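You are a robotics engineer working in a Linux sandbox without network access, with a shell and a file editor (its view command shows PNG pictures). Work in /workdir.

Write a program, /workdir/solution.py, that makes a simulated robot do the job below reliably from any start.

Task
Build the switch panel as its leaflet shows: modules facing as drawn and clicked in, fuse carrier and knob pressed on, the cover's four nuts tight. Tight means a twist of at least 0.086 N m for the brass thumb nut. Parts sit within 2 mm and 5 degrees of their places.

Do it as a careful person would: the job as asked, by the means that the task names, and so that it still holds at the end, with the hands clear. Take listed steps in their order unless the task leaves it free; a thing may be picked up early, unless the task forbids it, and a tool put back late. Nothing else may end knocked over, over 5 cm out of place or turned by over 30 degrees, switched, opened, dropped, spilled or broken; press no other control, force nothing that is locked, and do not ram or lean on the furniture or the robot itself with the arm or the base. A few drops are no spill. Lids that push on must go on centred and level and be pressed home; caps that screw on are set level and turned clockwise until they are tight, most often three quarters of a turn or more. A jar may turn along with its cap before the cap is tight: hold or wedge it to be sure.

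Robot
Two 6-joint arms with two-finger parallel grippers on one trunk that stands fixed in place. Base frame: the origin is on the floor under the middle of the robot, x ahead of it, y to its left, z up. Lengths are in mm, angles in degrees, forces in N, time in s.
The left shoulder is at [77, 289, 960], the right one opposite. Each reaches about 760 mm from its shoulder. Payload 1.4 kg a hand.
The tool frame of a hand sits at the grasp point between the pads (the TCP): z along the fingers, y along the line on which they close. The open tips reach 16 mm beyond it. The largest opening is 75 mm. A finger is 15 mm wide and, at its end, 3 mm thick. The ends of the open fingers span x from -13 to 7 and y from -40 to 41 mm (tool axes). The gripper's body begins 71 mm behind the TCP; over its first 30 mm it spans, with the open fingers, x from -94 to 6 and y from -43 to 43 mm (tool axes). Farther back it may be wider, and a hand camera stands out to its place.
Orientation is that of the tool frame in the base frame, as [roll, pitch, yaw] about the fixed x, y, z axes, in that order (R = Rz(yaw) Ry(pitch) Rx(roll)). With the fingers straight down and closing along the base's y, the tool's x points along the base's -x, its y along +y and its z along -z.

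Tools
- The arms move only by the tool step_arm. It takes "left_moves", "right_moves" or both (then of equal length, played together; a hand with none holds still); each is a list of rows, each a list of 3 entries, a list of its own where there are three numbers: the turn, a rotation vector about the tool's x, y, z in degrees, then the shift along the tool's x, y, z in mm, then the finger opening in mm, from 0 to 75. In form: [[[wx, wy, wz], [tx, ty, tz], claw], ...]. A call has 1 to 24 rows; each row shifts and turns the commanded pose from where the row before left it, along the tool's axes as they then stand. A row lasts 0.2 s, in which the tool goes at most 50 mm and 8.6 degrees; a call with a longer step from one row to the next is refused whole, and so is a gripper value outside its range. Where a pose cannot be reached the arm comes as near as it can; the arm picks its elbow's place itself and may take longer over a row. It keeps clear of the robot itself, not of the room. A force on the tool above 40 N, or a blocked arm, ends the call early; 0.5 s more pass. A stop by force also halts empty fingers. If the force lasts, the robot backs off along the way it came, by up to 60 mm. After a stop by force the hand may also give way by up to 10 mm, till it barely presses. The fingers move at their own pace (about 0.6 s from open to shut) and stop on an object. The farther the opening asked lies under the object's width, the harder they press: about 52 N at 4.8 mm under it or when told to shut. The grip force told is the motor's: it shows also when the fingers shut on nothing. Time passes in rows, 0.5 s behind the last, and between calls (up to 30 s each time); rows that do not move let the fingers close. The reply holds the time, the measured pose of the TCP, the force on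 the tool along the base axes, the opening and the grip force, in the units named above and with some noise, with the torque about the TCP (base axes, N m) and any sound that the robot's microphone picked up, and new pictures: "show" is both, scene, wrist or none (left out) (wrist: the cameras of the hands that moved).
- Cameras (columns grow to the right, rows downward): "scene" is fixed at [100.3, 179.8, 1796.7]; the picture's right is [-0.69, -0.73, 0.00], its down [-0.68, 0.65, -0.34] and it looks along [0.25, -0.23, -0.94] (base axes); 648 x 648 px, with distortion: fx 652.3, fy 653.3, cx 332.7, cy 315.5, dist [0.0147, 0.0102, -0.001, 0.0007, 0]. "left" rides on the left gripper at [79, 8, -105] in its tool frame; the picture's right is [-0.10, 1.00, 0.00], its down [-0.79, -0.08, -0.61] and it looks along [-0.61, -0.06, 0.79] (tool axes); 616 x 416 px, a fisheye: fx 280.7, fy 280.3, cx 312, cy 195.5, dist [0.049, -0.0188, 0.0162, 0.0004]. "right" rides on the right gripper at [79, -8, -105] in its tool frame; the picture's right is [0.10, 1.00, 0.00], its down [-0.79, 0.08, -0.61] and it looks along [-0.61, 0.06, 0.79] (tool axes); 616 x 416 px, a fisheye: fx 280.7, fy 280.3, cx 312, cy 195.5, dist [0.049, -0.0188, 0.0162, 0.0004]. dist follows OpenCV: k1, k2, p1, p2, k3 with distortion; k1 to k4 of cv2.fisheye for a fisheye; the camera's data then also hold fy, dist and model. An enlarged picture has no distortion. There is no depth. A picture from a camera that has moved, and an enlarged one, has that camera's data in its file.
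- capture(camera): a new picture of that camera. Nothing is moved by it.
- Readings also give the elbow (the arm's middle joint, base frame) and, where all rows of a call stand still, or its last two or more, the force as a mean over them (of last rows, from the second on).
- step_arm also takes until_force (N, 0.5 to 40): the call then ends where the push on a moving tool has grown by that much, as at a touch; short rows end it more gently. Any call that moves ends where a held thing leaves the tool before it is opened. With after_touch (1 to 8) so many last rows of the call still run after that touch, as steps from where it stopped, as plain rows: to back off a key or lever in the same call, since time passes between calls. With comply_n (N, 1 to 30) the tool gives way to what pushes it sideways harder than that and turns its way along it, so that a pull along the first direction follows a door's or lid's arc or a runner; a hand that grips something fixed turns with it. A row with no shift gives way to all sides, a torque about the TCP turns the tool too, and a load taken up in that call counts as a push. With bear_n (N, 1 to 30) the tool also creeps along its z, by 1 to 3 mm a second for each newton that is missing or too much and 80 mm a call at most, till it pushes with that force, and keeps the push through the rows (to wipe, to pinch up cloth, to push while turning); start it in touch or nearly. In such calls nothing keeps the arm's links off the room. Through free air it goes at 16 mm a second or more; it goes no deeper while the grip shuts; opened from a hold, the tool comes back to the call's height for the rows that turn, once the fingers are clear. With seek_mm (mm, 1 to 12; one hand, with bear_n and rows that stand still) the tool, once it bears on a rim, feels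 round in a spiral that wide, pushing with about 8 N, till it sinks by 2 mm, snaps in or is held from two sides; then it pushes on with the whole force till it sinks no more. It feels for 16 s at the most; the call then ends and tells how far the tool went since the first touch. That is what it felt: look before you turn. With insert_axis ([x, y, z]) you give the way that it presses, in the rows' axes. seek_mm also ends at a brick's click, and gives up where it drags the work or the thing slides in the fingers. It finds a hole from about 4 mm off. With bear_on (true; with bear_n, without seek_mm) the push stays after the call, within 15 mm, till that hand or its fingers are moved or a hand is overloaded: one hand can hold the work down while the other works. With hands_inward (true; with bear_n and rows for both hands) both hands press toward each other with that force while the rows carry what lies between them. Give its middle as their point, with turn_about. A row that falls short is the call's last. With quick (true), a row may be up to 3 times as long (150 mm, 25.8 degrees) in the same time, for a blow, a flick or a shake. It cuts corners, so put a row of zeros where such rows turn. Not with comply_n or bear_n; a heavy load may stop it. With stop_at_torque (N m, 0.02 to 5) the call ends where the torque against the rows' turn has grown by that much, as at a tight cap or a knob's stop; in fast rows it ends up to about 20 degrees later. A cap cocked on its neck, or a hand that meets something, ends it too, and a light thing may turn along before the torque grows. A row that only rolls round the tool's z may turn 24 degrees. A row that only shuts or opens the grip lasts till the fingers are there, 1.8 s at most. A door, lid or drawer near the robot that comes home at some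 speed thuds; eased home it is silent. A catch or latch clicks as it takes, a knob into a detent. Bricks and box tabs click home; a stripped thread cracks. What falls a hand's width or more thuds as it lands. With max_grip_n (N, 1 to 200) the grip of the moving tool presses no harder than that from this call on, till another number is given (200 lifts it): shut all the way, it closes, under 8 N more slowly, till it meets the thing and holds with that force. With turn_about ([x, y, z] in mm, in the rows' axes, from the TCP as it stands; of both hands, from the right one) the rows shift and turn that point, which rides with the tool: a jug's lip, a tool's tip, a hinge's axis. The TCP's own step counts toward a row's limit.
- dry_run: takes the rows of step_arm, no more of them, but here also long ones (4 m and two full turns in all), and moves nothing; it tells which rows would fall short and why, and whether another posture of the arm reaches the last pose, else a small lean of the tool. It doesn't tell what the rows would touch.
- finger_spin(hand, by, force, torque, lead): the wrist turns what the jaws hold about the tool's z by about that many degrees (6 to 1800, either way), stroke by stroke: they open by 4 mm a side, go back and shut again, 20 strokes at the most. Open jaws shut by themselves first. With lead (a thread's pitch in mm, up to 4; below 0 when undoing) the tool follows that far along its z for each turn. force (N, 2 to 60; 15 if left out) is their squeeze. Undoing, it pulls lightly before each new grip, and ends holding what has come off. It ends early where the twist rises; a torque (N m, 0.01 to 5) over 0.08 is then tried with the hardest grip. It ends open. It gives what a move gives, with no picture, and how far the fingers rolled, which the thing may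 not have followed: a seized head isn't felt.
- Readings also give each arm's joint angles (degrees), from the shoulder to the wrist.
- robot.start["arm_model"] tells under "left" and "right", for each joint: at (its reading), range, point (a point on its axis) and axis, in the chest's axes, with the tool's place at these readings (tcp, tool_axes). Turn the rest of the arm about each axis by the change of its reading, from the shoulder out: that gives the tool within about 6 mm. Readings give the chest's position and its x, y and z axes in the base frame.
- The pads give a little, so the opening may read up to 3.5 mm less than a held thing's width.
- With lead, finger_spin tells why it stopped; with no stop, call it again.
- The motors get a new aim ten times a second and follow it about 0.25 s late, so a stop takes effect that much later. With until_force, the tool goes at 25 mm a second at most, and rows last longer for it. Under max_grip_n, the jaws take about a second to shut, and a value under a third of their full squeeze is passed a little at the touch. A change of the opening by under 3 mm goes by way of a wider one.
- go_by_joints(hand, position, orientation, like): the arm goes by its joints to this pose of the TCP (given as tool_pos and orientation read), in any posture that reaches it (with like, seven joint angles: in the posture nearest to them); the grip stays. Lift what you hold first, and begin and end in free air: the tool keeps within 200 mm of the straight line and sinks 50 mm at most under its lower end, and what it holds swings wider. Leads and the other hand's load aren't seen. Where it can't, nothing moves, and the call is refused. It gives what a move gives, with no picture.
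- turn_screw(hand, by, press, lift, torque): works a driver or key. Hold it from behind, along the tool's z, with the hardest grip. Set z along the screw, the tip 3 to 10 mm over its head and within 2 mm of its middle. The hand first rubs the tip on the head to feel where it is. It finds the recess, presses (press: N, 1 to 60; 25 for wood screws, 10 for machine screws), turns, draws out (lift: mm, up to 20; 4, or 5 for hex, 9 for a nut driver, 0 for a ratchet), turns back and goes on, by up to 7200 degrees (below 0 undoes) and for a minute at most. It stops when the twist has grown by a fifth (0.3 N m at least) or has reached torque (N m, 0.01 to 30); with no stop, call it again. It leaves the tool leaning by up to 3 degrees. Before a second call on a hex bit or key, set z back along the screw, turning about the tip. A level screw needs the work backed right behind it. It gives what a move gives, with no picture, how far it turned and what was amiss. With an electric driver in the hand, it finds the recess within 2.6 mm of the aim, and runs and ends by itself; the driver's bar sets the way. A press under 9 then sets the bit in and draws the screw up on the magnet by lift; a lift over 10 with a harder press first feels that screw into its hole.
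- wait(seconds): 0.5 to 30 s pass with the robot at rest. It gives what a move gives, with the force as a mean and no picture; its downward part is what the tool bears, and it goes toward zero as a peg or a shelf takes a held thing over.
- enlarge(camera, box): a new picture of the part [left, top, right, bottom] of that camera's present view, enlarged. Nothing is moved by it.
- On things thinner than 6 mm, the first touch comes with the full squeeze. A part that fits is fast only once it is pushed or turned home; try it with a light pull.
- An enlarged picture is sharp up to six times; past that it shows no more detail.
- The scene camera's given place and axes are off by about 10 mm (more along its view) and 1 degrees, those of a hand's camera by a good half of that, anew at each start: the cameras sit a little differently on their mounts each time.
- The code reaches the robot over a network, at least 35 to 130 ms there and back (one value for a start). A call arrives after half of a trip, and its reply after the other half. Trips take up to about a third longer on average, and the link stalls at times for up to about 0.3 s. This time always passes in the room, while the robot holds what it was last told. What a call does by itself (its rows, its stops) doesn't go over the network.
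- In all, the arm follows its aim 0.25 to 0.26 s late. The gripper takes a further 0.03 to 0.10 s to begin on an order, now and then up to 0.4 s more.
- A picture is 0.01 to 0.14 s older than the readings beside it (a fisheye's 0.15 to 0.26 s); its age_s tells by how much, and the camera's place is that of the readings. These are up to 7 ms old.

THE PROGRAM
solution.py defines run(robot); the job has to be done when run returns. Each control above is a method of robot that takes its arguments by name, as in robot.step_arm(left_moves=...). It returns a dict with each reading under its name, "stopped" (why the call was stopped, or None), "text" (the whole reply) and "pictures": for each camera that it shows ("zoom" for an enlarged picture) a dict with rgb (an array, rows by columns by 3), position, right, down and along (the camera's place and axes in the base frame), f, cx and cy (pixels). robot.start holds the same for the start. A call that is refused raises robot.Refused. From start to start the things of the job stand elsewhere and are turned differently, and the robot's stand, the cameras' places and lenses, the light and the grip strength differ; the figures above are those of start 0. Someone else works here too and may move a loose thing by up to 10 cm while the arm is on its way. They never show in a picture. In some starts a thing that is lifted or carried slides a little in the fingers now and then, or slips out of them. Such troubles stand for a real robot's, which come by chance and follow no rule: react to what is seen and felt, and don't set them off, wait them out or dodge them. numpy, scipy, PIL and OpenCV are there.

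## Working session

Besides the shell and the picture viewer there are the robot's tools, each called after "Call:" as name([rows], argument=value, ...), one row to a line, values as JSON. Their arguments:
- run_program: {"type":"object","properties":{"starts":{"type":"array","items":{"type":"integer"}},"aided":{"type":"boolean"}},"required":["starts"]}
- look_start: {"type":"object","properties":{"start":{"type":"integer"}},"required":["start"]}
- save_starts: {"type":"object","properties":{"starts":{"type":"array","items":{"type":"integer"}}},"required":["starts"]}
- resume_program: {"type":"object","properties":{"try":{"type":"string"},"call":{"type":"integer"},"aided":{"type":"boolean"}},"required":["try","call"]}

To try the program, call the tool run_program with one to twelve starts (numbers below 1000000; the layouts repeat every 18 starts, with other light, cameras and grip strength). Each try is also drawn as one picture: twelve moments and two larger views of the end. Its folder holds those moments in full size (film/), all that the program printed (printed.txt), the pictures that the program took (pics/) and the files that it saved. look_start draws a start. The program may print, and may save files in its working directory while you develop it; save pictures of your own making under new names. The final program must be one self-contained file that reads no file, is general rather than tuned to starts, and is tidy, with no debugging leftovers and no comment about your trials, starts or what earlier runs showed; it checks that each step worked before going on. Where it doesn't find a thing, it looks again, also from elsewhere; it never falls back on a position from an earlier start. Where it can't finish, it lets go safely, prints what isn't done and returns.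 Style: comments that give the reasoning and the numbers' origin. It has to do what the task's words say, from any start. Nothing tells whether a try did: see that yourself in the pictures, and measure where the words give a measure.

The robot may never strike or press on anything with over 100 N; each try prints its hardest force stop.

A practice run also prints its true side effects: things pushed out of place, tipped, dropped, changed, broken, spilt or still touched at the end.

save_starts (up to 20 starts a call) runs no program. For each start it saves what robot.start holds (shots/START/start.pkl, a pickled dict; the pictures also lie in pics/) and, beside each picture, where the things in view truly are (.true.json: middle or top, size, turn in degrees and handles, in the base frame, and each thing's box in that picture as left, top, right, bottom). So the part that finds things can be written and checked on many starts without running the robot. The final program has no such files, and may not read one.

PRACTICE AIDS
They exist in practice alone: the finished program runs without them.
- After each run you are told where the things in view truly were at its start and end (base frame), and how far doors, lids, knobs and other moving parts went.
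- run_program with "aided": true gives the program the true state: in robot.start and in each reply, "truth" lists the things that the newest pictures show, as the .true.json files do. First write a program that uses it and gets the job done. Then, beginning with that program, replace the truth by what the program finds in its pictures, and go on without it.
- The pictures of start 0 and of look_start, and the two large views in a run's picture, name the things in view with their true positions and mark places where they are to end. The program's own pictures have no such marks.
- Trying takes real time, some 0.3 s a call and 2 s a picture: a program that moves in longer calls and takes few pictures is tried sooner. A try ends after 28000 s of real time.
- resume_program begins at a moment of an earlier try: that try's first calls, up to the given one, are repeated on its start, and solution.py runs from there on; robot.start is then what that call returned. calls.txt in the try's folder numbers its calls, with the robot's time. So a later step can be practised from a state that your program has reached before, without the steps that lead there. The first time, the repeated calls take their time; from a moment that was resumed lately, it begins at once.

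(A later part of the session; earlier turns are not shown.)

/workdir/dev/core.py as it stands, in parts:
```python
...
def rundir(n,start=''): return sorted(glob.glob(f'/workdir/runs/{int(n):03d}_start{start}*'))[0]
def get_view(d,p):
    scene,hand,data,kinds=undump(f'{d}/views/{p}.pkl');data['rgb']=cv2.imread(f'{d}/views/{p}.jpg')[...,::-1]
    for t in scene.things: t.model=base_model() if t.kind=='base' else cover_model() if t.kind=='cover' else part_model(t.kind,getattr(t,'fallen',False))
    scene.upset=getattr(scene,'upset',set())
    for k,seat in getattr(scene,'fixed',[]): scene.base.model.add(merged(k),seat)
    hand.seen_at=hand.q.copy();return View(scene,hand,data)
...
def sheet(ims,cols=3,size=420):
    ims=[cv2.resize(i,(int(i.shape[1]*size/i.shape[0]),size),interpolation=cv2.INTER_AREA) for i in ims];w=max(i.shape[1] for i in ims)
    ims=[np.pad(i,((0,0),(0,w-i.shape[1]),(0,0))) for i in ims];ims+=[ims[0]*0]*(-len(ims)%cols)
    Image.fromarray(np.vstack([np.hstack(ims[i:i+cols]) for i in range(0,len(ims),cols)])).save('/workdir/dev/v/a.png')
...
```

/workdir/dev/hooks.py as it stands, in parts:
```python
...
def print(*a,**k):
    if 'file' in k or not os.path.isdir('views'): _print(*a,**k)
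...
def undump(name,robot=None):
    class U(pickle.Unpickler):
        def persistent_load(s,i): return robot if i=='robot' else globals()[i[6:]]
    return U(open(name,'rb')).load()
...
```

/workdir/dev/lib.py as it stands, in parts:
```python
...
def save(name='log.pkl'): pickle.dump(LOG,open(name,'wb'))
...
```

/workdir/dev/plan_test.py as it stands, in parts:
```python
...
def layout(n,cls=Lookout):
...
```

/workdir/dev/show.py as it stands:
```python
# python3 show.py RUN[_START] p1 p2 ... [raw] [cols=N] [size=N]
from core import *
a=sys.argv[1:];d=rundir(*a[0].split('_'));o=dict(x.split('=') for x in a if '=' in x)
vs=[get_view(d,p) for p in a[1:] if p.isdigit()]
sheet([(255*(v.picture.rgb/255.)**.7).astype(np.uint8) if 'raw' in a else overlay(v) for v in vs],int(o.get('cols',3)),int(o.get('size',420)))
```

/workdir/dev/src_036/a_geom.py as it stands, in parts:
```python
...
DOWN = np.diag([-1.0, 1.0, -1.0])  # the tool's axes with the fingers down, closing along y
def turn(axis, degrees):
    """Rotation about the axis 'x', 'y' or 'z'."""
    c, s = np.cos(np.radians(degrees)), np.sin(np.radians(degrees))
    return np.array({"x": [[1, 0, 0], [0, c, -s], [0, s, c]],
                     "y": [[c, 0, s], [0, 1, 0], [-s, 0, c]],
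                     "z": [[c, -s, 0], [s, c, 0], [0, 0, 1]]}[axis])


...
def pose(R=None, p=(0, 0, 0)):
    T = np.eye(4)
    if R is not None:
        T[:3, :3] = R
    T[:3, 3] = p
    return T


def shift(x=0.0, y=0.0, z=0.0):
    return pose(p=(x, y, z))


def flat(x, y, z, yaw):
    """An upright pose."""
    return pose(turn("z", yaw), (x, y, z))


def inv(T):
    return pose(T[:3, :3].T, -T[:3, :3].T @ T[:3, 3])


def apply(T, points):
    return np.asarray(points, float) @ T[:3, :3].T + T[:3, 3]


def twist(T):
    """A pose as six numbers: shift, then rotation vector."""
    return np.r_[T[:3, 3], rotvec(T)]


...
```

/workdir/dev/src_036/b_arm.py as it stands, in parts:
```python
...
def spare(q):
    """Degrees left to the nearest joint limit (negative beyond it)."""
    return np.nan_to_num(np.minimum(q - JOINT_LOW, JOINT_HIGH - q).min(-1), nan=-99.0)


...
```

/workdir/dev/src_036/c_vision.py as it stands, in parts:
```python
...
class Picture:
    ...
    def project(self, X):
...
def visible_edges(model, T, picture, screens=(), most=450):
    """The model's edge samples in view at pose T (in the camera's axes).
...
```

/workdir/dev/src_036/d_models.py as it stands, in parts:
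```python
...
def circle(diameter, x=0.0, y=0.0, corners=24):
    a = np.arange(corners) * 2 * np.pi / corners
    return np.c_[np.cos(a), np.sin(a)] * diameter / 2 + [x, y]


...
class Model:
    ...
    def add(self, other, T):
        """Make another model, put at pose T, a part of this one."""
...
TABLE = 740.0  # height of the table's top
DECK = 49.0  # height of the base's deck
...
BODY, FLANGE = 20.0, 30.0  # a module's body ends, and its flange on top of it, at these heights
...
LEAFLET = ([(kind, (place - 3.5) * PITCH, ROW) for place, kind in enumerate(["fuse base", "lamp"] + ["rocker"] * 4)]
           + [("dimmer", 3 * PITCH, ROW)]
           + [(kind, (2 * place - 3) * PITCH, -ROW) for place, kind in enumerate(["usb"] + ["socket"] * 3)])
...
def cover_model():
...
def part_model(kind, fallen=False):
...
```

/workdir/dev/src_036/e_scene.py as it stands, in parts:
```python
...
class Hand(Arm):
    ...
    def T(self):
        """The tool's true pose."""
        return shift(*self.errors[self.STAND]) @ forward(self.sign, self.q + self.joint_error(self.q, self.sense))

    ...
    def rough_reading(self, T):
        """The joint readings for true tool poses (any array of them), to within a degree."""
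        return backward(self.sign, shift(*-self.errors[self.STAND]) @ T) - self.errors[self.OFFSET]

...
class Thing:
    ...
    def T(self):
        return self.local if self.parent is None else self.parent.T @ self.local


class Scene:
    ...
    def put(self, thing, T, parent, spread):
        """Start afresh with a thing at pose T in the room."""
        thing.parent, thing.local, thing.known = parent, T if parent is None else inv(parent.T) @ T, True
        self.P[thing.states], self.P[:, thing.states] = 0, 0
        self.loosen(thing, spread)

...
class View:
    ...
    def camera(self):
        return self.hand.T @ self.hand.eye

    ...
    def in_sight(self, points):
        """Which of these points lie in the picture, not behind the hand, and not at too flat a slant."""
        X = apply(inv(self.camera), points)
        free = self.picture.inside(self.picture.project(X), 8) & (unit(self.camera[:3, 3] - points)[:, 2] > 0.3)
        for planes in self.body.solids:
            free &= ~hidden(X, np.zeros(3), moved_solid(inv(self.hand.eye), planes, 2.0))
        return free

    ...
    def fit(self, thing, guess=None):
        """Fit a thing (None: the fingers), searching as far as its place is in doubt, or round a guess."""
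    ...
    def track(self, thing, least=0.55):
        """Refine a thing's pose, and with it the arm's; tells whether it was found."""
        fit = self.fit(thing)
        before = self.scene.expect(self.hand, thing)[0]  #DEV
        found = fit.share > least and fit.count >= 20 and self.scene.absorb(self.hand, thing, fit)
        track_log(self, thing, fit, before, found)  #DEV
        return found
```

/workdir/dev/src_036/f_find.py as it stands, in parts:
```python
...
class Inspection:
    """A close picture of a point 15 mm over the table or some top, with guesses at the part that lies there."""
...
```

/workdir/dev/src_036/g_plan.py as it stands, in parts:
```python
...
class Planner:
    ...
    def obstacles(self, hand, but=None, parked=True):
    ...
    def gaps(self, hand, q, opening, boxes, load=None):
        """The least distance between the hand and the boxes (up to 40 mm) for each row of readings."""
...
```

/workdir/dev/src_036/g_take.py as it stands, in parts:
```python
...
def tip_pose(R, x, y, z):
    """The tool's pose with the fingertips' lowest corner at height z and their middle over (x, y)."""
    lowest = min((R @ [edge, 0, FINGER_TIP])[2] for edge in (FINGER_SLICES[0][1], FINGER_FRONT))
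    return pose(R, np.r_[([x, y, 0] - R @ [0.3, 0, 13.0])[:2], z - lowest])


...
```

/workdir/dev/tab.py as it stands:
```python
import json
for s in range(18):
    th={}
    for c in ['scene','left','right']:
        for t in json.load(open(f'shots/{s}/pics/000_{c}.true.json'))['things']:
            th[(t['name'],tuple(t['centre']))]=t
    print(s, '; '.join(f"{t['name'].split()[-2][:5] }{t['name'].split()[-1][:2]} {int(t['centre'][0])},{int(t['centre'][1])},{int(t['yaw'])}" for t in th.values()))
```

View /workdir/dev/v/a.png

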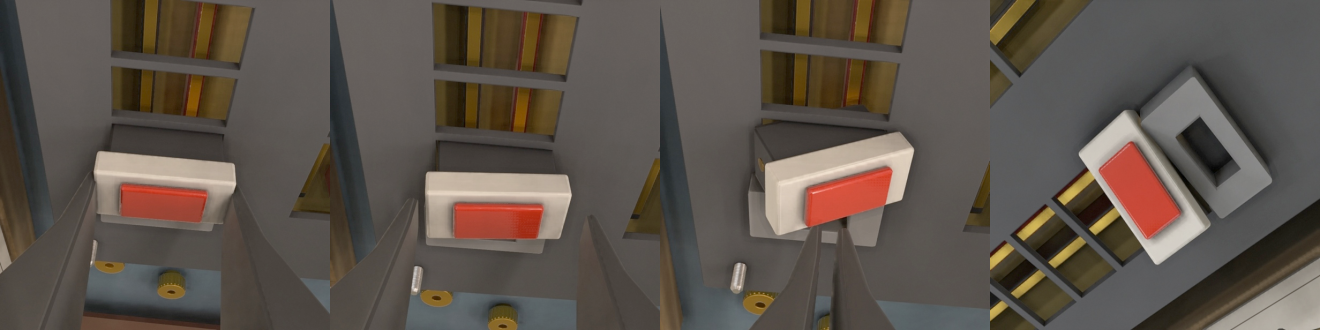

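```bash
cd /workdir/dev; cat > rg <<'E'
#!/bin/bash
# rg RUN_START from to [width] [regex]: log lines between picture numbers
./sm $1 "${5:-.}" ${4:-170} | awk -v a=$2 -v b=$3 '{split($3,x,"p"); if (x[2]>=a && x[2]<=b) print}' | cut -d' ' -f2-
E
chmod +x rg; ./rg 37_62 143 170; echo; ./rg 37_61 176 232
```

```text
c592 p145 PLAN rocker left 2.6 lean 30 30 [395. 98.] 
c602 p147 align [1.84 -0.16 0.33] [-0.45 -0.02 0.59] short [0.66 -1.41 -0.7 ]
c604 p147 shut 44.0 52.6 [0.58 0.45 0.42]
c607 p148 held [-2.99 0.09 -2.23 0.04 2.03 -0.2 ]
c617 p150 align [2.66 3.04 -7.59] [-5.33 5.01 -0.61] short [-0.08 0.13 -0.66]
c621 p151 align [1.06 0.26 0.17] [0.17 -0.19 0.27] short [0.3 0.12 -0.06]
c624 p152 offset [0.21 4.33 15.11 0.9 0.11 0.38] short [1.7 -0.76 7.04] [1.4 0.8 1.9] T [-22.5 -0.1] yaw -1 tilt 0 foot 28.0
c624 p152 sunk 0.0
c628 p153 offset [-0.2 5.43 13.08 27.67 -0.65 0.01] short [-1.79 -0.63 -5.67] [0. 0.5 -1.6] T [-0.4 -2.4] yaw 0 tilt 28 foot 30.0
c632 p154 align [-0.99 1. 2.59] [-0.23 -0.17 -0.16] short [-1.94 0.53 0.69]
c638 p155 offset [1.04 5.11 12.56 26.35 -1.12 -0.13] short [-1.36 -0.25 -5.22] [0.4 0.3 -1.9] T [0.6 -2.3] yaw 0 tilt 28 foot 30.0
c642 p156 align [1.57 0.1 4.71] [-0.1 -0.39 0.25] short [1.79 -0.27 2.4 ]
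c645 p157 align [1.44 -0.2 1.11] [0.09 -0.24 0.03] short [1.32 -0.12 1.11]
c647 p157 STOPPED step_arm stopped in row 3 (left hand): the arm was blocked (hand on something outside); the commanded pose is now the measured one
c651 p158 offset [0.46 5.32 13.18 27.1 -0.26 0.21] short [-3.9 1.88 -12.32] [-1.4 0.2 -1. ] T [0.6 -2.3] yaw 0 tilt 28 foot 30.0
c656 p159 align [-1.77 1.68 -6.06] [0.71 0.81 0.25] short [-2.2 0.5 -8.47]
c660 p160 align [0.05 0.77 -3.66] [0.36 0.16 -0.03] short [0.32 0.77 -3.93]
c664 p161 align [-0.26 0.24 -5.44] [0.19 0.32 0.06] short [-0.06 0.01 -5.12]
c667 p162 align [-0.41 0.44 -3.61] [0.36 0.37 -0.06] short [-0.14 0.51 -3.59]
c671 p163 align [0.36 -0.49 -3.93] [0.3 0.14 0.05] short [0.35 -0.62 -3.89]
c675 p164 align [0.22 0.4 -3.6 ] [0.15 0.29 0.05] short [0.35 0.3 -3.72]
c675 p164 TROUBLE the left hand does not come to rest where it should ['fit', 'press', 'align']
c698 p170 ident 1 [503.16 62.27 808.03] [('rocker', 0.26, 46), ('rocker', 0.0, 1)]

c725 p176 align [-2.16 -1.77 -7.29] [-0.38 1.1 -0.24] short [-3.28 -1.16 -7.1 ]
c730 p177 align [-0.58 -0.97 -1.47] [-0.09 0.08 0.09] short [-0.88 -0.89 -1.28]
c733 p178 align [0.38 -0.36 0.5 ] [-0.04 -0.2 -0.18] short [0.3 -0.15 0.27]
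c736 p179 offset [-1.52 4.16 20.01 0.97 0.31 -0.22] short [3.61 1.46 11.23] [-0.8 -1. 2.6] T [-1.2 3.3] yaw -1 tilt 1 foot 47.0
c736 p179 sunk 0.0
c740 p180 align [-0.34 0.38 -1.87] [-0.22 0.17 0.18] short [-0.11 0.45 -1.32]
c743 p181 offset [-2.02 4.17 20. 1.05 0.29 0.14] short [3.54 1.38 11.51] [0. -0.8 4. ] T [-2.2 3.3] yaw 0 tilt 1 foot 47.0
c743 p181 sunk 0.0
c749 p182 align [0.55 -1.12 1.2 ] [0.08 0.01 -0.04] short [0.36 -0.71 1.91]
c753 p183 align [0.31 0.01 0.82] [0.06 -0.21 -0.02] short [0.45 0.1 0.51]
c756 p184 offset [-2.14 2.18 20.12 0.55 0.31 -0.06] short [1.81 0.73 11.73] [0.6 -0.8 4.9] T [-2.2 2.3] yaw 0 tilt 0 foot 48.0
c756 p184 sunk 0.0
c762 p185 align [0.65 0.81 1.81] [-0.08 -0.21 0.1 ] short [0.89 0.82 2.14]
c766 p186 align [0.19 -0.11 1.3 ] [0.05 -0.04 -0.13] short [0.28 -0.13 1.61]
c769 p187 offset [0.11 4.56 20. 1.18 0.5 -0.16] short [3.62 1.17 11.2 ] [-0.8 0.2 2.9] T [0.8 4.3] yaw 0 tilt 1 foot 47.0
c769 p187 sunk 0.2
c775 p188 align [-0.02 -0.14 3.15] [-0.02 -0.06 -0. ] short [-0.06 -0.14 3.5 ]
c780 p189 align [-0.47 -0.18 1.5 ] [0.16 -0.07 -0.07] short [-0.47 -0.08 1.53]
c783 p190 offset [-1.77 5.35 20.02 0.83 0.27 -0.21] short [3.16 1.62 11.48] [0.5 -1.1 3.3] T [-1.2 5.3] yaw -1 tilt 1 foot 47.0
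c783 p190 sunk 0.2
c784 p190 TROUBLE the dimmer does not go in ['fit', 'set_in']
c806 p195 PLAN dimmer right 5.0 lean 40 40 [531. -425.] 
c814 p197 align [2.05 1.07 1.74] [0.16 -0.45 -0.04] short [0.55 0.77 1.35]
c816 p197 shut 43.5 51.8 [1.42 -0.23 0. ]
c819 p198 held [-1.02 0.52 -0.08 0.83 -0.03 -0.16]
c823 p198 OUT OF STEP [0.04 -1.87 3.58 -1.83 1.23 0.35] time: 1227.0
c823 p198 TROUBLE the right arm fell short ['fit', 'set_in', 'travel', 'go', 'follow']
c845 p203 PLAN dimmer right 2.9 lean 30 30 [531. -426.] 
c854 p205 align [2.4 1.49 -0.71] [0.35 -0.33 -0.05] short [1.2 1.06 -1.31]
c857 p206 align [0.56 -0.17 0.01] [0.11 0.09 -0.1 ] short [0.71 0.08 0.22]
c859 p206 shut 42.8 52.2 [1.01 0.15 0.38]
c862 p207 held [0.11 -0.15 -0.6 0.11 -0.06 0.33]
c872 p209 align [0.55 -1.23 -0.82] [-0.23 0.32 -0.67] short [0.2 -0.15 -1.11]
c875 p210 align [0.55 0.08 0.19] [0.03 0.19 -0.14] short [0.34 0.05 0.36]
c878 p211 offset [-0. -0.21 8.64 -0.24 -0.09 -0.08] short [-0.06 0.46 0.5 ] [0. 0.2 1.6] T [-0.1 0.3] yaw 0 tilt 0 foot 36.0
c878 p211 sunk 0.0
c882 p212 offset [-0.11 -0.07 1.46 -0.09 -0.07 -1.03] short [-0.49 -3.46 -8.81] [0.2 0.4 -1.5] T [-0.1 0.3] yaw -1 tilt 0 foot 29.0
c886 p213 align [0.18 -0.17 1.52] [-0.14 0.13 -0.01] short [-0.17 -0.26 0.05]
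c892 p214 offset [0.06 0. 0.13 -0.05 -0.05 -0.86] short [-1.83 -0.16 -8.11] [0.3 0.2 -1.3] T [-0.1 0.3] yaw -1 tilt 0 foot 28.0
c892 p214 STEP dimmer True 1326
c892 p214 PLAN usb left 1.1 lean 15 15 [397. -49.] 
c903 p216 align [1.74 1.62 -2. ] [0.46 -0.28 0.15] short [-0.48 -1.57 -1.28]
c905 p216 shut 43.7 52.5 [-0.46 -1.62 0.23]
c908 p217 held [-2.18 0.07 -0.17 0.05 0.75 0.14]
c916 p219 align [1.63 0.69 0.37] [0.21 -0.19 -0.13] short [-0.69 0.24 -0.52]
c919 p220 align [0.04 0.3 0.34] [0.06 0.09 0.11] short [-0.02 0.42 0.29]
c922 p221 offset [0.51 0.31 8.22 -0.13 0.01 0.44] short [0.4 -0.55 0.2 ] [-0.3 0.6 1. ] T [-0.9 0.9] yaw -180 tilt 1 foot 37.0
c922 p221 sunk 0.0
c926 p222 TROUBLE the usb is not where it should be ['fit', 'press', 'offset', 'sight']
c934 p224 offset [-1.12 1.85 5.59 -2.75 -0.97 -0.11] short [-1.33 -0.83 -1.45] [4.1 -1.4 0.8] T [-0.9 0.9] yaw -180 tilt 0 foot 29.0
c940 p226 offset [-0.71 3.72 3.93 -2.61 1.16 0.22] short [-0.85 1.89 -1.22] [-4.4 2.9 -1. ] T [-0.9 0.9] yaw -180 tilt 0 foot 29.0
c944 p227 align [-0.65 0.62 2.95] [0.12 -0.3 0.02] short [0.04 -0.13 0.81]
c950 p228 offset [-0.59 6.02 1.15 -0.68 0.61 0.1 ] short [-1.98 -0.39 -4.83] [0.3 0.5 -1.2] T [-0.9 0.9] yaw -180 tilt 0 foot 28.0
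c950 p228 STEP usb True 1404
c950 p228 PLAN socket right 1.6 lean 25 25 [517. -269.] 
c962 p230 align [1.39 1.09 0.89] [-0.14 -0.2 -0.28] short [0.91 1.21 0.22]
c964 p230 shut 42.8 52.1 [1. 0.81 1.28]
c967 p231 held [0.21 -0.43 -1.24 -0.36 -0.23 0.27]
```

```bash
cd /workdir/dev; ./sm 37_61 "ident.*usb" 200 | head; grep " usb " ../runs/037_start61/track.txt | cut -c1-60 | head -30; python3 show.py 37_61 215 216 217 221 raw cols=4 size=330 && echo ok
```

```text
89 c48 p12 ident 1 [578. 162. 755.] [('fuse base', 0.06, 1), ('usb', 0.03, 1)]
119 c56 p15 ident 1 [416. -50. 755.] [('usb', 0.53, 1), ('usb', 0.28, 0)]
p16 right wide usb 0 0.58 123 chi -1 [-0.26 -0.81  0.41  0.0
p30 left wide usb 0 0.65 119 chi -1 [-2.58  1.04  0.88  0.07
p37 right wide usb 0 0.61 129 chi -1 [-1.09 -0.35  0.88 -0.0
p38 right wide usb 0 0.62 137 chi -1 [-0.5  -0.73  0.43  0.1
p40 right wide usb 0 0.64 141 chi -1 [-0.46 -0.47 -0.04  0.0
p53 left wide usb 0 0.49 109 chi -1 [-1.25  0.06  0.54  0.03
p55 left wide usb 0 0.4 89 chi -1 [-0.05 -0.1   0.74 -0.12  
p60 right wide usb 0 0.59 130 chi -1 [-0.04 -0.06  0.1   0.0
p64 right wide usb 0 0.45 98 chi -1 [ 0.25 -0.69 -0.27 -0.02
p65 right wide usb 0 0.5 110 chi -1 [ 0.18 -0.51  0.05  0.09
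p83 right wide usb 0 0.56 124 chi -1 [-1.79 -0.72  1.3   0.0
p119 right wide usb 0 0.6 135 chi -1 [-0.59  0.94  0.07 -0.2
p137 right wide usb 0 0.6 135 chi -1 [ 0.08 -1.01  0.56 -0.0
p175 right wide usb 1 0.74 134 chi 3.1 [-1.4  -0.53  0.88  0
p215 left zoom usb 1 0.67 150 chi 6.6 [ 1.48 -5.14 -0.41 -0.
p216 left zoom usb 1 0.73 164 chi 7.1 [-2.05 -3.58  0.61  0.
p217 left zoom usb 1 0.71 136 chi 1.5 [-0.45  1.8   0.13  0.
p218 left wide usb 1 0.72 136 chi 2.9 [ 0.04 -0.12 -0.95  0.
p219 left zoom usb 1 0.62 118 chi 1.5 [-0.34  0.05  0.42 -0.
p220 left zoom usb 1 0.65 124 chi 0.3 [-0.12 -0.03  0.19 -0.
p221 left zoom usb 1 0.62 109 chi 0.1 [-0.12 -0.05  0.17 -0.
p222 left zoom usb 0 0.6 115 chi 62.1 [-1.01  5.85 -6.15 -1.
p222 left zoom usb 0 0.61 115 chi -1 [-0.51  6.92 -6.53  0.2
p224 left zoom usb 1 0.62 127 chi 27.7 [-1.26  3.11  4.93 -2
p226 left zoom usb 1 0.56 115 chi 21.1 [ 0.39  3.18 -2.29  0
p227 left zoom usb 0 0.83 138 chi 33.5 [ 0.53  2.96 -2.03  1
p227 left zoom usb 1 0.83 138 chi 1.1 [ 0.59  3.3  -2.15  2.
p228 left zoom usb 0 0.79 134 chi 44.8 [-0.48  4.66  2.05 -1
p228 left zoom usb 1 0.85 142 chi 2.3 [-0.59  6.06  1.15 -0.
ok
```

View /workdir/dev/v/a.png

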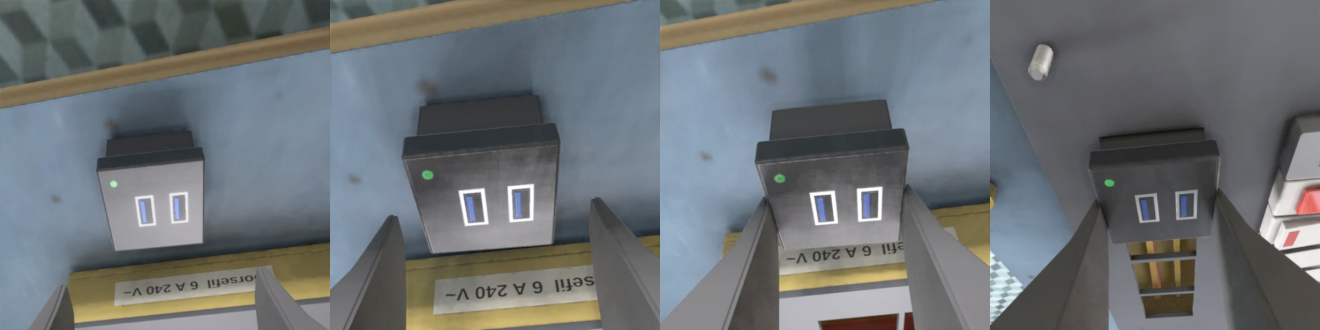

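```bash
cd /workdir/dev; cat > t9.py <<'E'
from core import *
d=rundir(37,61);v=get_view(d,15)
I=Inspection(v,np.array([416.,-50,755]),['usb'])
ims=[]
for g in I.guesses:
    print(round(g.score,2),round(g.fit.share,2),round(g.fit.details,2),g.fit.count,twist(g.T))
    im=(255*(v.picture.rgb/255.)**.7).astype(np.uint8)
    P=visible_edges(part_model('usb'),g.fit.T,v.picture)[0]
    for u in v.picture.project(apply(g.fit.T,P)): cv2.circle(im,(int(u[0]*8),int(u[1]*8)),6,(0,255,0),-1,cv2.LINE_AA,3)
    ims.append(im[120:-120,120:-120])
sheet(ims,4,330)
E
python3 t9.py
```

```text
0.52 0.64 0.84 141 [396.85 -49.36 740.53  -0.23   0.77  -3.39]
0.26 0.47 0.4 103 [397.09 -49.48 740.09   0.61   0.13 176.84]
0.2 0.46 0.27 99 [397.95 -50.22 738.66   0.69   0.55 -92.94]
0.2 0.44 0.27 95 [397.58 -51.22 737.25   0.96   1.06  86.59]
```

View /workdir/dev/v/a.png

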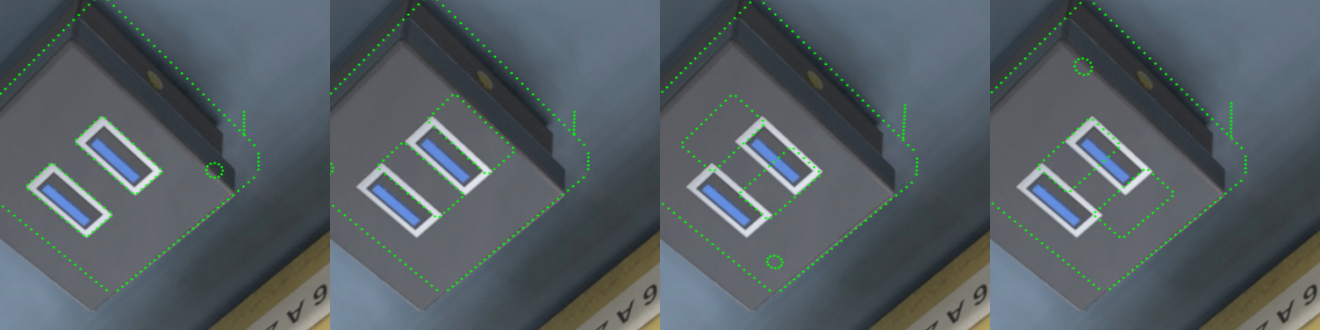

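```bash
cd /workdir/dev; cat ../runs/037_start66/printed.txt | head -20; ls ../runs/037_start66 ../runs/037_start66/film | head -40; python3 - <<'E'
from core import *
d=rundir(37,66)
import re
j=undump(sorted(glob.glob(d+'/job_*.pkl'),key=lambda f:int(re.findall(r'\d+',f)[-1]))[0])
for t in j.scene.things: print(t.kind,t.known,t.T[:2,3].round())
E
python3 tab.py 2>/dev/null | head -0; cd ..; python3 dev/tab.py | sed -n 13p | tr ';' '\n' | grep thumb
```

```text
../runs/037_start66:
calls.txt
film
film.png
job_1073.pkl
job_1093.pkl
job_1159.pkl
job_1205.pkl
job_1281.pkl
job_1331.pkl
job_1383.pkl
job_1452.pkl
job_1469.pkl
job_1514.pkl
job_1740.pkl
job_2010.pkl
job_2058.pkl
job_2311.pkl
job_3157.pkl
job_748.pkl
job_828.pkl
job_877.pkl
job_929.pkl
job_992.pkl
log.txt
pics
printed.txt
solution.py
track.txt
views

../runs/037_start66/film:
00_0s.png
01_73s.png
02_207s.png
03_399s.png
04_675s.png
05_1026s.png
06_1410s.png
07_2145s.png
base True [464.  30.]
cover True [515. 373.]
fuse base True [ 378. -429.]
lamp True [ 417. -139.]
rocker True [ 551. -407.]
rocker True [ 621. -355.]
rocker True [ 665. -211.]
rocker True [ 532. -207.]
dimmer True [327. -92.]
usb True [ 358. -358.]
socket True [329. -10.]
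socket True [ 393. -214.]
socket True [ 504. -332.]
knob True [ 543. -137.]
carrier True [ 463. -189.]
nut True [342.  80.]
nut True [417. 228.]
nut True [352. 188.]
nut False [0. 0.]
 thumbnu 360,188,119
```

View /workdir/runs/037_start66/film.png

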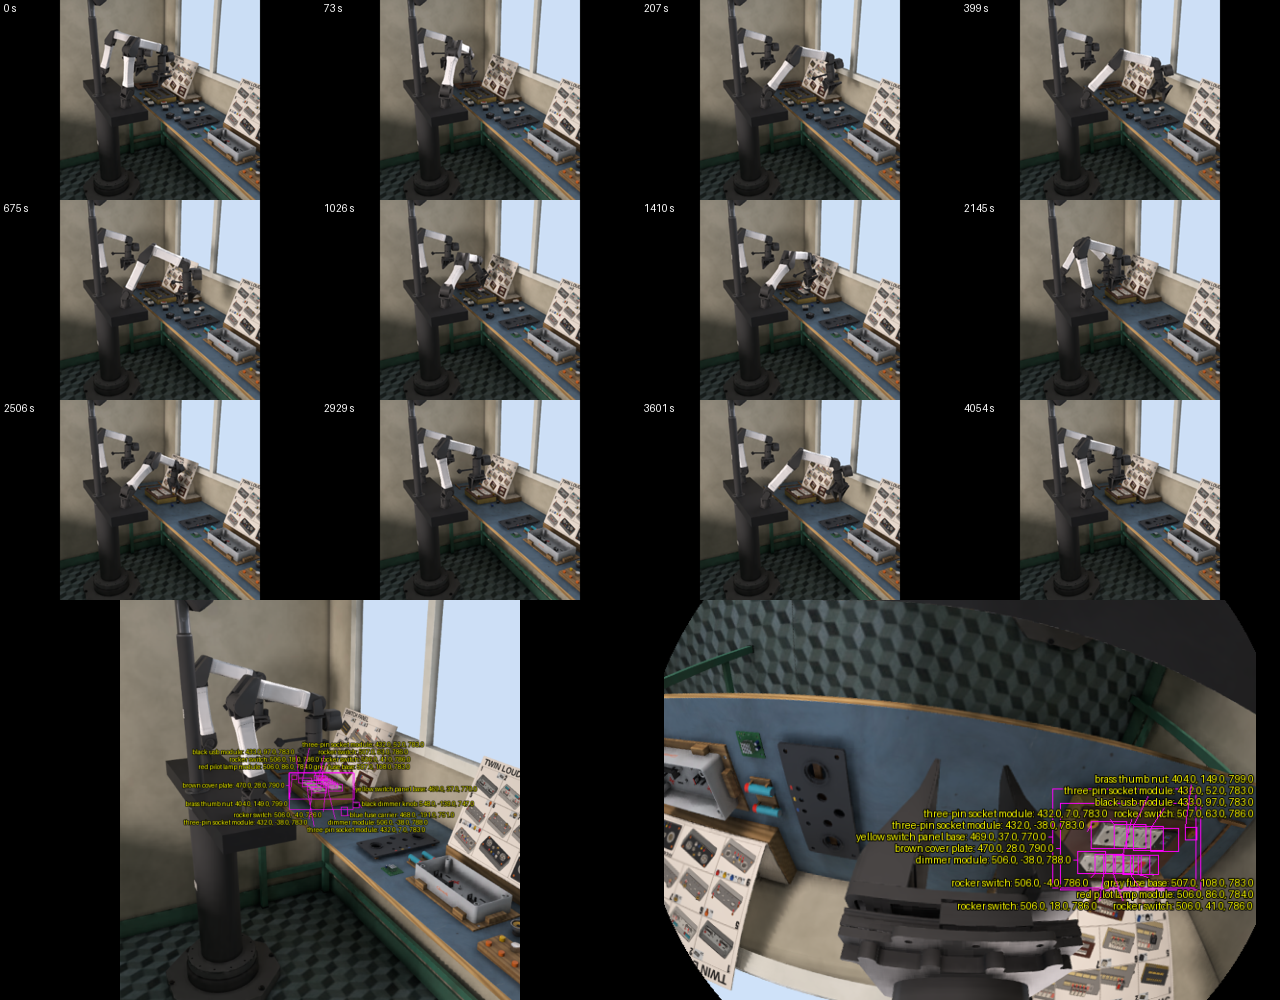

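```bash
cd /workdir/dev; ./rg 37_66 1 30 150 | cut -c1-150; grep wide ../runs/037_start66/track.txt | awk '{print $1,$2}' | uniq | head -20 | tr '\n' ' '
```

```text
c13 p2 capture ['stopped', 'text', 'taken', 'truth', 'pictures']
c14 p3 large base 0.57 [(np.float64(0.94), np.int64(423)), (np.float64(0.86), np.int64(385))]
c14 p3 calib right 0 1 [305. 470.] [469.07 21.91 740. 0. 0. -92.65]
c18 p4 calib right 70 2 [300. 460.] [472.2 25.77 740. 0. 0. -91.43]
c22 p5 calib right -40 3 [300. 470.] [472.09 25.51 740. 0. 0. -91.18]
c28 p6 calib left 0 1 [295. 465.] [463.36 29.92 740. 0. -0. -90.19]
c32 p7 calib left 70 2 [295. 465.] [462.43 29.9 740. 0. -0. -90. ]
c36 p8 calib left -40 3 [295. 465.] [462.46 30.03 740. 0. -0. -90.06]
c40 p9 large cover 0.6 [(np.float64(1.0), np.int64(450))]
c52 p12 ident 1 [330. -6. 755.] [('socket', 0.96, 0), ('socket', 0.4, 6)]
c54 p13 ident 1 [340. 78. 755.] [('nut', 0.92, 1), ('knob', 0.18, 2)]
c60 p15 ident 1 [396. -214. 755.] [('socket', 0.94, 0), ('socket', 0.28, 4)]
c62 p16 ident 1 [416. -136. 755.] [('lamp', 0.93, 1), ('rocker', 0.43, 1)]
c64 p17 ident 1 [462. -194. 755.] [('carrier', 0.95, 1), ('knob', 0.17, 2)]
c66 p18 ident 1 [328. -86. 755.] [('dimmer', 0.95, 0), ('rocker', 0.2, 1)]
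c68 p19 ident 1 [540. -138. 755.] [('knob', 0.95, 1), ('fuse base', 0.04, 1)]
c70 p20 ident 1 [508. -336. 755.] [('socket', 0.97, 0), ('socket', 0.38, 2)]
c76 p22 ident 1 [388. -434. 755.] [('fuse base', 0.77, 1), ('rocker', 0.26, 3)]
c78 p23 ident 1 [450. -506. 755.] [('nut', 0.17, 0), ('usb', 0.03, 1)]
c80 p24 ident 1 [412. -516. 755.] [('usb', 0.07, 0), ('usb', 0.03, 0)]
c82 p25 ident 1 [554. -412. 755.] [('rocker', 0.94, 0), ('rocker', 0.22, 0)]
c88 p27 ident 1 [622. -358. 755.] [('rocker', 0.94, 0), ('rocker', 0.23, 0)]
c90 p28 ident 1 [598. -484. 755.] [('usb', 0.04, 1), ('usb', 0.02, 1)]
c92 p29 ident 1 [566. -484. 755.] [('usb', 0.02, 1), ('usb', 0.02, 0)]
c94 p30 ident 1 [568. -510. 755.] [('usb', 0.03, 1), ('usb', 0.02, 1)]
p9 left p10 left p11 right p14 right p21 right p26 right p32 right p34 left p36 left p37 right p38 right p40 right p41 right p42 right p46 right p48 right p52 right p56 right p64 right p70 right 
```

```bash
cd /workdir/dev; python3 show.py 37_66 7 9 10 34 cols=2 size=400 && echo ok
```

```text
ok
```

View /workdir/dev/v/a.png

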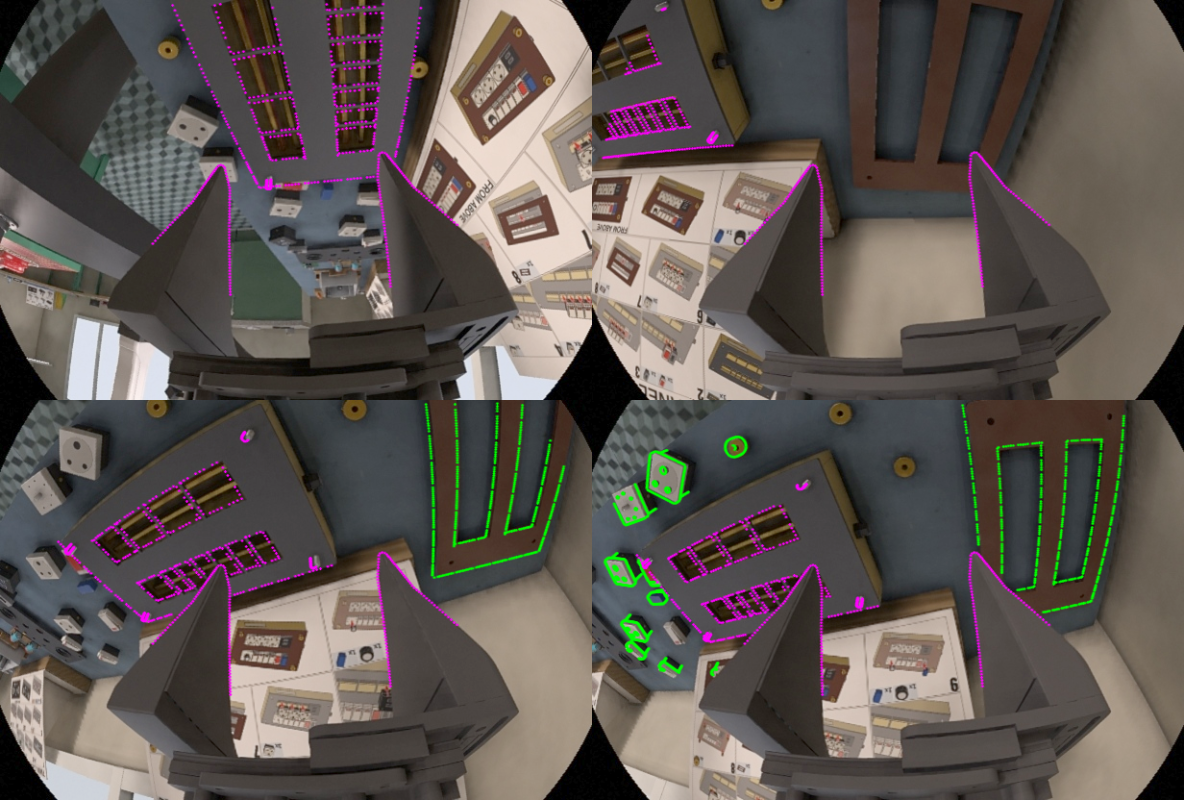

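```bash
cd /workdir/dev; cat > t9.py <<'E'
from core import *
import re
d=rundir(37,66)
ims=[]
ps=[int(l.split()[0][1:]) for l in open(d+'/track.txt') if 'wide' in l]
ps=sorted(set(ps)|{3,4,5,6,7,8})
v=get_view(d,7)
def ray(v,u,z):
    from scipy.optimize import least_squares
    r=least_squares(lambda p:v.picture.project(apply(inv(v.camera),[[p[0],p[1],z]]))[0]-u,[500,50]);return np.r_[r.x,z]
P=ray(v,np.array([420,68])*416/400,754);print(P,apply(inv(v.scene.base.T),P))
B=apply(inv(v.scene.base.T),P)
good=[]
for p in ps:
    if p>700: break
    try: v=get_view(d,p)
    except Exception as e: continue
    Q=apply(v.scene.base.T,B)
    if v.in_sight(Q[None])[0] and v.camera[0,3]>Q[0]-70: good.append((p,v,Q))
print([(p,v.camera[:3,3].round()) for p,v,Q in good])
for p,v,Q in good[:8]:
    u=v.picture.project(apply(inv(v.camera),Q[None]))[0].astype(int)
    im=np.pad((255*(v.picture.rgb/255.)**.7).astype(np.uint8),((60,60),(60,60),(0,0)))[u[1]:u[1]+120,u[0]:u[0]+120];ims.append(im)
sheet(ims,4,300)
E
python3 t9.py
```

```text
[568.72  22.83 754.  ] [  6.75 105.38  13.99]
[(175, array([500., 399., 970.])), (290, array([506., 217., 914.])), (348, array([507., 129., 917.])), (648, array([ 502., -370.,  949.]))]
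```

View /workdir/dev/v/a.png

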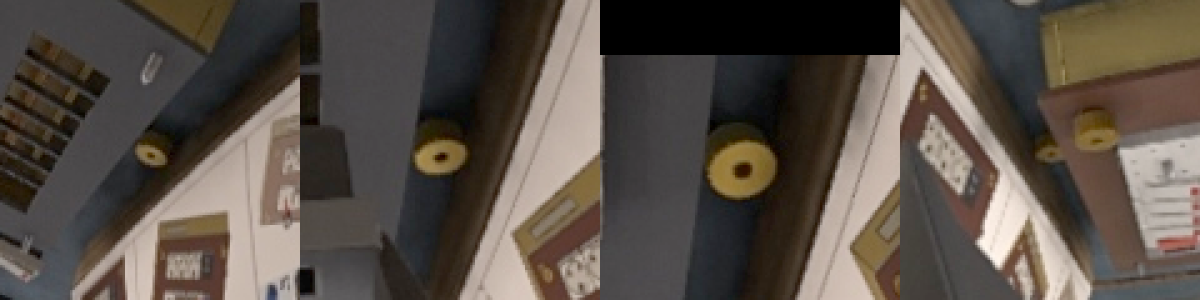

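```bash
cd /workdir/dev; cat >> t9.py <<'E'
from scipy.optimize import least_squares
obs=[]
for (p,v,Q),c in zip(good,[(153,155),(142,158),(142,171),(149,155)]):
    u=v.picture.project(apply(inv(v.camera),Q[None]))[0].astype(int)
    obs.append((v,u-60+np.array(c)/2.5-0.3))
v=get_view(d,7);obs.append((v,np.array([420,70])*416/400))
def res(B): return np.concatenate([v.picture.project(apply(inv(v.camera)@v.scene.base.T,B[None]))[0]-u for v,u in obs])
r=least_squares(res,B);print(r.x,r.fun)
v=get_view(d,348);Image.fromarray(np.hstack([(255*(get_view(d,p).picture.rgb/255.)**.6).astype(np.uint8) for p in (290,348)])).save('v/a.png')
E
python3 t9.py
```

```text
[568.72  22.83 754.  ] [  6.75 105.38  13.99]
[(175, array([500., 399., 970.])), (290, array([506., 217., 914.])), (348, array([507., 129., 917.])), (648, array([ 502., -370.,  949.]))]
[ 10.62 103.99  14.38] [-2.75 -0.21  2.15  1.15  1.75 -2.27  1.29 -2.05 -1.88  1.59]
```

View /workdir/dev/v/a.png

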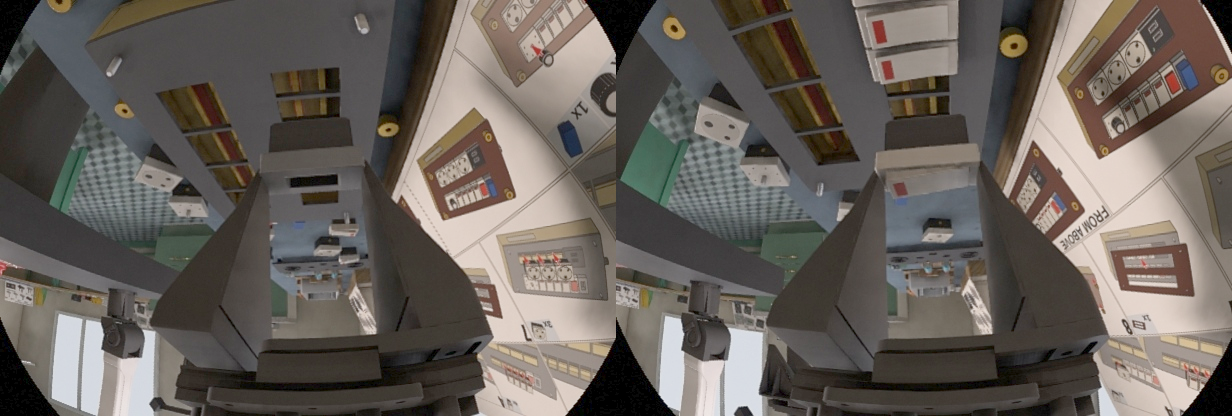

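```bash
cd /workdir/dev; cat > t9.py <<'E'
from core import *
d=rundir(37,66)
ims=[]
for p in (175,10,34,9):
    v=get_view(d,p);im=(255*(v.picture.rgb/255.)**.6).astype(np.uint8);im=cv2.resize(im,None,fx=3,fy=3,interpolation=cv2.INTER_CUBIC)
    B=v.scene.base.T
    for y,z,c in ((121,0,(255,0,0)),(131,0,(0,255,0)),(121,40,(255,0,255)),(131,40,(0,255,255))):
        for u in v.picture.project(apply(inv(v.camera)@B,[[x,y,z] for x in range(-250,0,12)])): cv2.circle(im,(int((u[0]*3+1)*8),int((u[1]*3+1)*8)),14,c,-1,cv2.LINE_AA,3)
    u=(v.picture.project(apply(inv(v.camera)@B,[[-190,125,20]]))[0]*3).astype(int)
    ims.append(np.pad(im,((300,300),(300,300),(0,0)))[u[1]+80:u[1]+520,u[0]+80:u[0]+520])
sheet(ims,4,380)
E
python3 t9.py
```

```text
(no output)
```

View /workdir/dev/v/a.png

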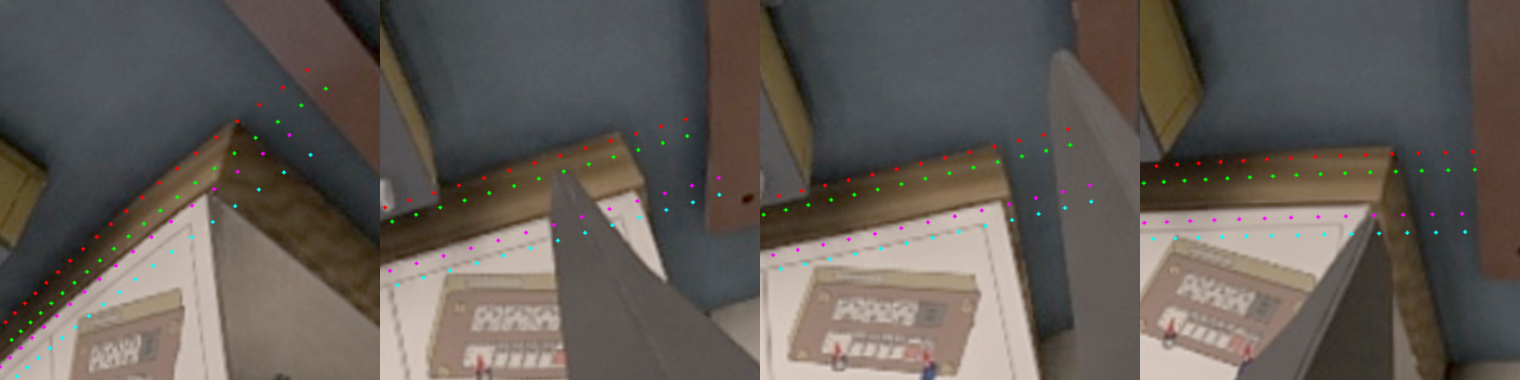

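```bash
cd /workdir/dev; cat > t9.py <<'E'
from core import *
from scipy.optimize import least_squares
d=rundir(37,66)
pts={175:[(236,122),(225,168),(209,194)],10:[(240,132),(257,170),(258,192)],34:[(237,144),(249,177),(243,200)],9:[(252,148),(246,178),(231,205)]}
vs={p:get_view(d,p) for p in pts}
for k in range(3):
    obs=[]
    for p,v in vs.items():
        u=(v.picture.project(apply(inv(v.camera)@v.scene.base.T,[[-190,125,20]]))[0]*3).astype(int)
        obs.append((v,(u-220+np.array(pts[p][k])*440/380-1)/3))
    r=least_squares(lambda B:np.concatenate([v.picture.project(apply(inv(v.camera)@v.scene.base.T,B[None]))[0]-u for v,u in obs]),[-200,120,20]);print(r.x,apply(vs[34].scene.base.T,r.x),r.fun.round(1))
E
python3 t9.py; cat plan_test.py | head -30
```

```text
[-216.22  117.96    2.33] [580.18 246.15 741.86] [-0.8 -2.2 -1.7  2.   0.5 -0.3  0.9  1.3]
[-216.76  118.93   26.11] [581.15 246.71 765.65] [-0.7 -4.7 -1.6  1.3 -0.2  0.3 -0.1  4. ]
[-212.97  118.87   39.46] [581.11 242.94 779.  ] [-0.5 -3.3 -1.7  1.9  0.9  0.  -0.2  2.1]
from core import *
import re,subprocess
class Fake:
    def __init__(s,start): s.start=start
START=pickle.load(open('../runs/014_start18/d.pkl','rb'))['start']
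NAMES={'panelba':'base','coverpl':'cover','fuseba':'fuse base','lampmo':'lamp','rockesw':'rocker','dimmemo':'dimmer','usbmo':'usb','sockemo':'socket','fuseca':'carrier','dimmekn':'knob','thumbnu':'nut'}
LAY=subprocess.run(['python3','dev/tab.py'],cwd='/workdir',capture_output=True,text=True).stdout.strip().split('\n')
FRONT={0:305,1:255,4:355,5:260,7:355,8:350,9:215,14:305,17:220}
CORNER={0:(305,485),1:(250,535),2:(190,495),3:(360,435),4:(345,500),5:(255,435),6:(300,430),7:(355,485),8:(345,490),9:(210,435),10:(305,490),11:(245,490),12:(295,490),13:(190,495),14:(305,585),15:(350,495),16:(250,435),17:(220,540)}
def layout(n,cls=Lookout):
    job=cls(Fake(START));sc=job.scene
    for item in LAY[n].split(' ',1)[1].split('; '):
        name,v=item.split();x,y,yaw=map(float,v.split(','));t=next(t for t in sc.things if t.kind==NAMES[name] and not t.known)
        sc.put(t,flat(x,y,TABLE+(12 if t.kind=='cover' else 0),yaw)@shift(7 if t.kind=='base' else 0),None,(1,1,1,1))
    job.room.corner=np.array([FRONT.get(n,sc.base.T[0,3]-170),sc.cover.T[1,3]+115])
    for t in sc.known:
        if t.kind!='cover' and t.T[0,3]>job.room.corner[0]+290 and t.T[1,3]<0: job.room.corner[1]=max(job.room.corner[1],t.T[1,3]+680+(34 if t.kind in WIDTH else 24))
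    if n in CORNER: job.room.corner=np.array(CORNER[n],float)
    for h in sc.hands: h.q=backward(h.sign,parking(h))
    return job
def describe(m,direct):
    lean=np.degrees(np.arcsin(np.linalg.norm(m.grasp[:2,2])))
    return f"{m.hand.side[0]}{m.cost:.1f}/{lean:.0f}"+(f"s{twist(m.reach@inv(m.grasp))[3:].round()}" if np.abs(m.reach-m.grasp).max()>.01 else "")+("" if direct else ">")
def why(P,h,thing,T,opening,depth=0,inset=0,leans=range(0,18,2)):
    poses=T@grasps(thing.kind,inset)[0];boxes=P.obstacles(h,thing)
    for k in range(len(poses)):
        row=[]
        for l in leans:
            low=shift(z=depth)@poses[k,l];q=h.rough_reading(np.array([low,shift(z=40)@low,standoff(low)]))
            if np.isnan(q).any() or q[:,2].min()<28: row.append('far');continue
```

```bash
cd /workdir/dev; cat > t10.py <<'E'
from plan_test import *
import sys
job=layout(12);sc=job.scene;P=job.planner
job.room.corner=np.array([297.,490])   # plinth front 587 in true gauge
B0=flat(470,30,TABLE,-90);nut=next(t for t in sc.things if t.kind=='nut')
for t in sc.things: t.known=t is sc.base or t is nut
sc.put(nut,B0@shift(10,104),None,(1,1,1,1));print(nut.T[:3,3])
for state in ('empty','covered'):
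    if state=='covered':
        for kind,seat in [(k,shift(x,y,DECK-BODY)) for k,x,y in LEAFLET]: sc.base.model.add(part_model(kind),seat)
        sc.base.model.add(cover_model(),shift(z=DECK))
    for s in (0,20,40):
        sc.base.local=B0@shift(y=-s)
        par=list(itertools.product(range(0,360,15),range(-45,56,5),(-24,-16,-8,0,8,16,24),(-4,0,4)))
        poses=np.array([nut.T@flat(0,0,0,h)@shift(z=9)@pose(turn('x',c))@shift(z=-9)@tip_pose(turn('y',-l)@DOWN,-i,0,6) for h,l,c,i in par])
        for h in sc.hands:
            q=h.rough_reading(poses);ok=spare(q)>4
            g=np.full(len(q),-99.);g[ok]=P.gaps(h,q[ok],25,P.obstacles(h,nut))
            best=np.argsort(-g)[:3];print(state,s,h.side,[(par[k],round(g[k],1)) for k in best])
E
python3 t10.py 2>&1 | tail -14 | sed 's/np.float64//g'
```

```text
[574.  20. 740.]
empty 0 right [((90, 30, 0, 0), (-2.4)), ((90, 30, 0, 4), (-2.4)), ((90, 35, 0, -4), (-3.7))]
empty 0 left [((90, 30, 0, 4), (-2.4)), ((90, 30, 0, 0), (-2.4)), ((90, 35, -8, -4), (-3.7))]
empty 20 right [((90, 30, 0, 4), (1.1)), ((90, 30, 8, 4), (0.8)), ((90, 35, 0, 0), (-0.6))]
empty 20 left [((90, 30, 0, 4), (1.1)), ((90, 30, -8, 4), (0.8)), ((90, 30, 8, 4), (0.8))]
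empty 40 right [((75, 30, 16, 4), (1.3)), ((90, 30, 0, 4), (1.1)), ((90, 30, 8, 4), (0.8))]
empty 40 left [((105, 30, -16, 4), (1.3)), ((75, 30, 16, 4), (1.3)), ((90, 30, 0, 4), (1.1))]
covered 0 right [((90, 30, 0, 0), (-2.4)), ((90, 30, 0, 4), (-2.4)), ((90, 30, 8, 0), (-4.9))]
covered 0 left [((90, 30, 0, 4), (-2.4)), ((90, 30, 0, 0), (-2.4)), ((90, 30, 0, -4), (-4.7))]
covered 20 right [((90, 30, 0, 4), (1.1)), ((90, 30, 0, 0), (-0.9)), ((90, 30, 8, 4), (-2.0))]
covered 20 left [((90, 30, 0, 4), (1.1)), ((90, 30, 0, 0), (-0.9)), ((90, 30, 8, 4), (-2.0))]
covered 40 right [((150, 20, -24, 4), (-1.2)), ((30, 20, 24, 4), (-1.2)), ((15, 20, 24, 4), (-1.5))]
covered 40 left [((150, 20, -24, 4), (-1.2)), ((30, 20, 24, 4), (-1.2)), ((15, 20, 24, 4), (-1.5))]
```

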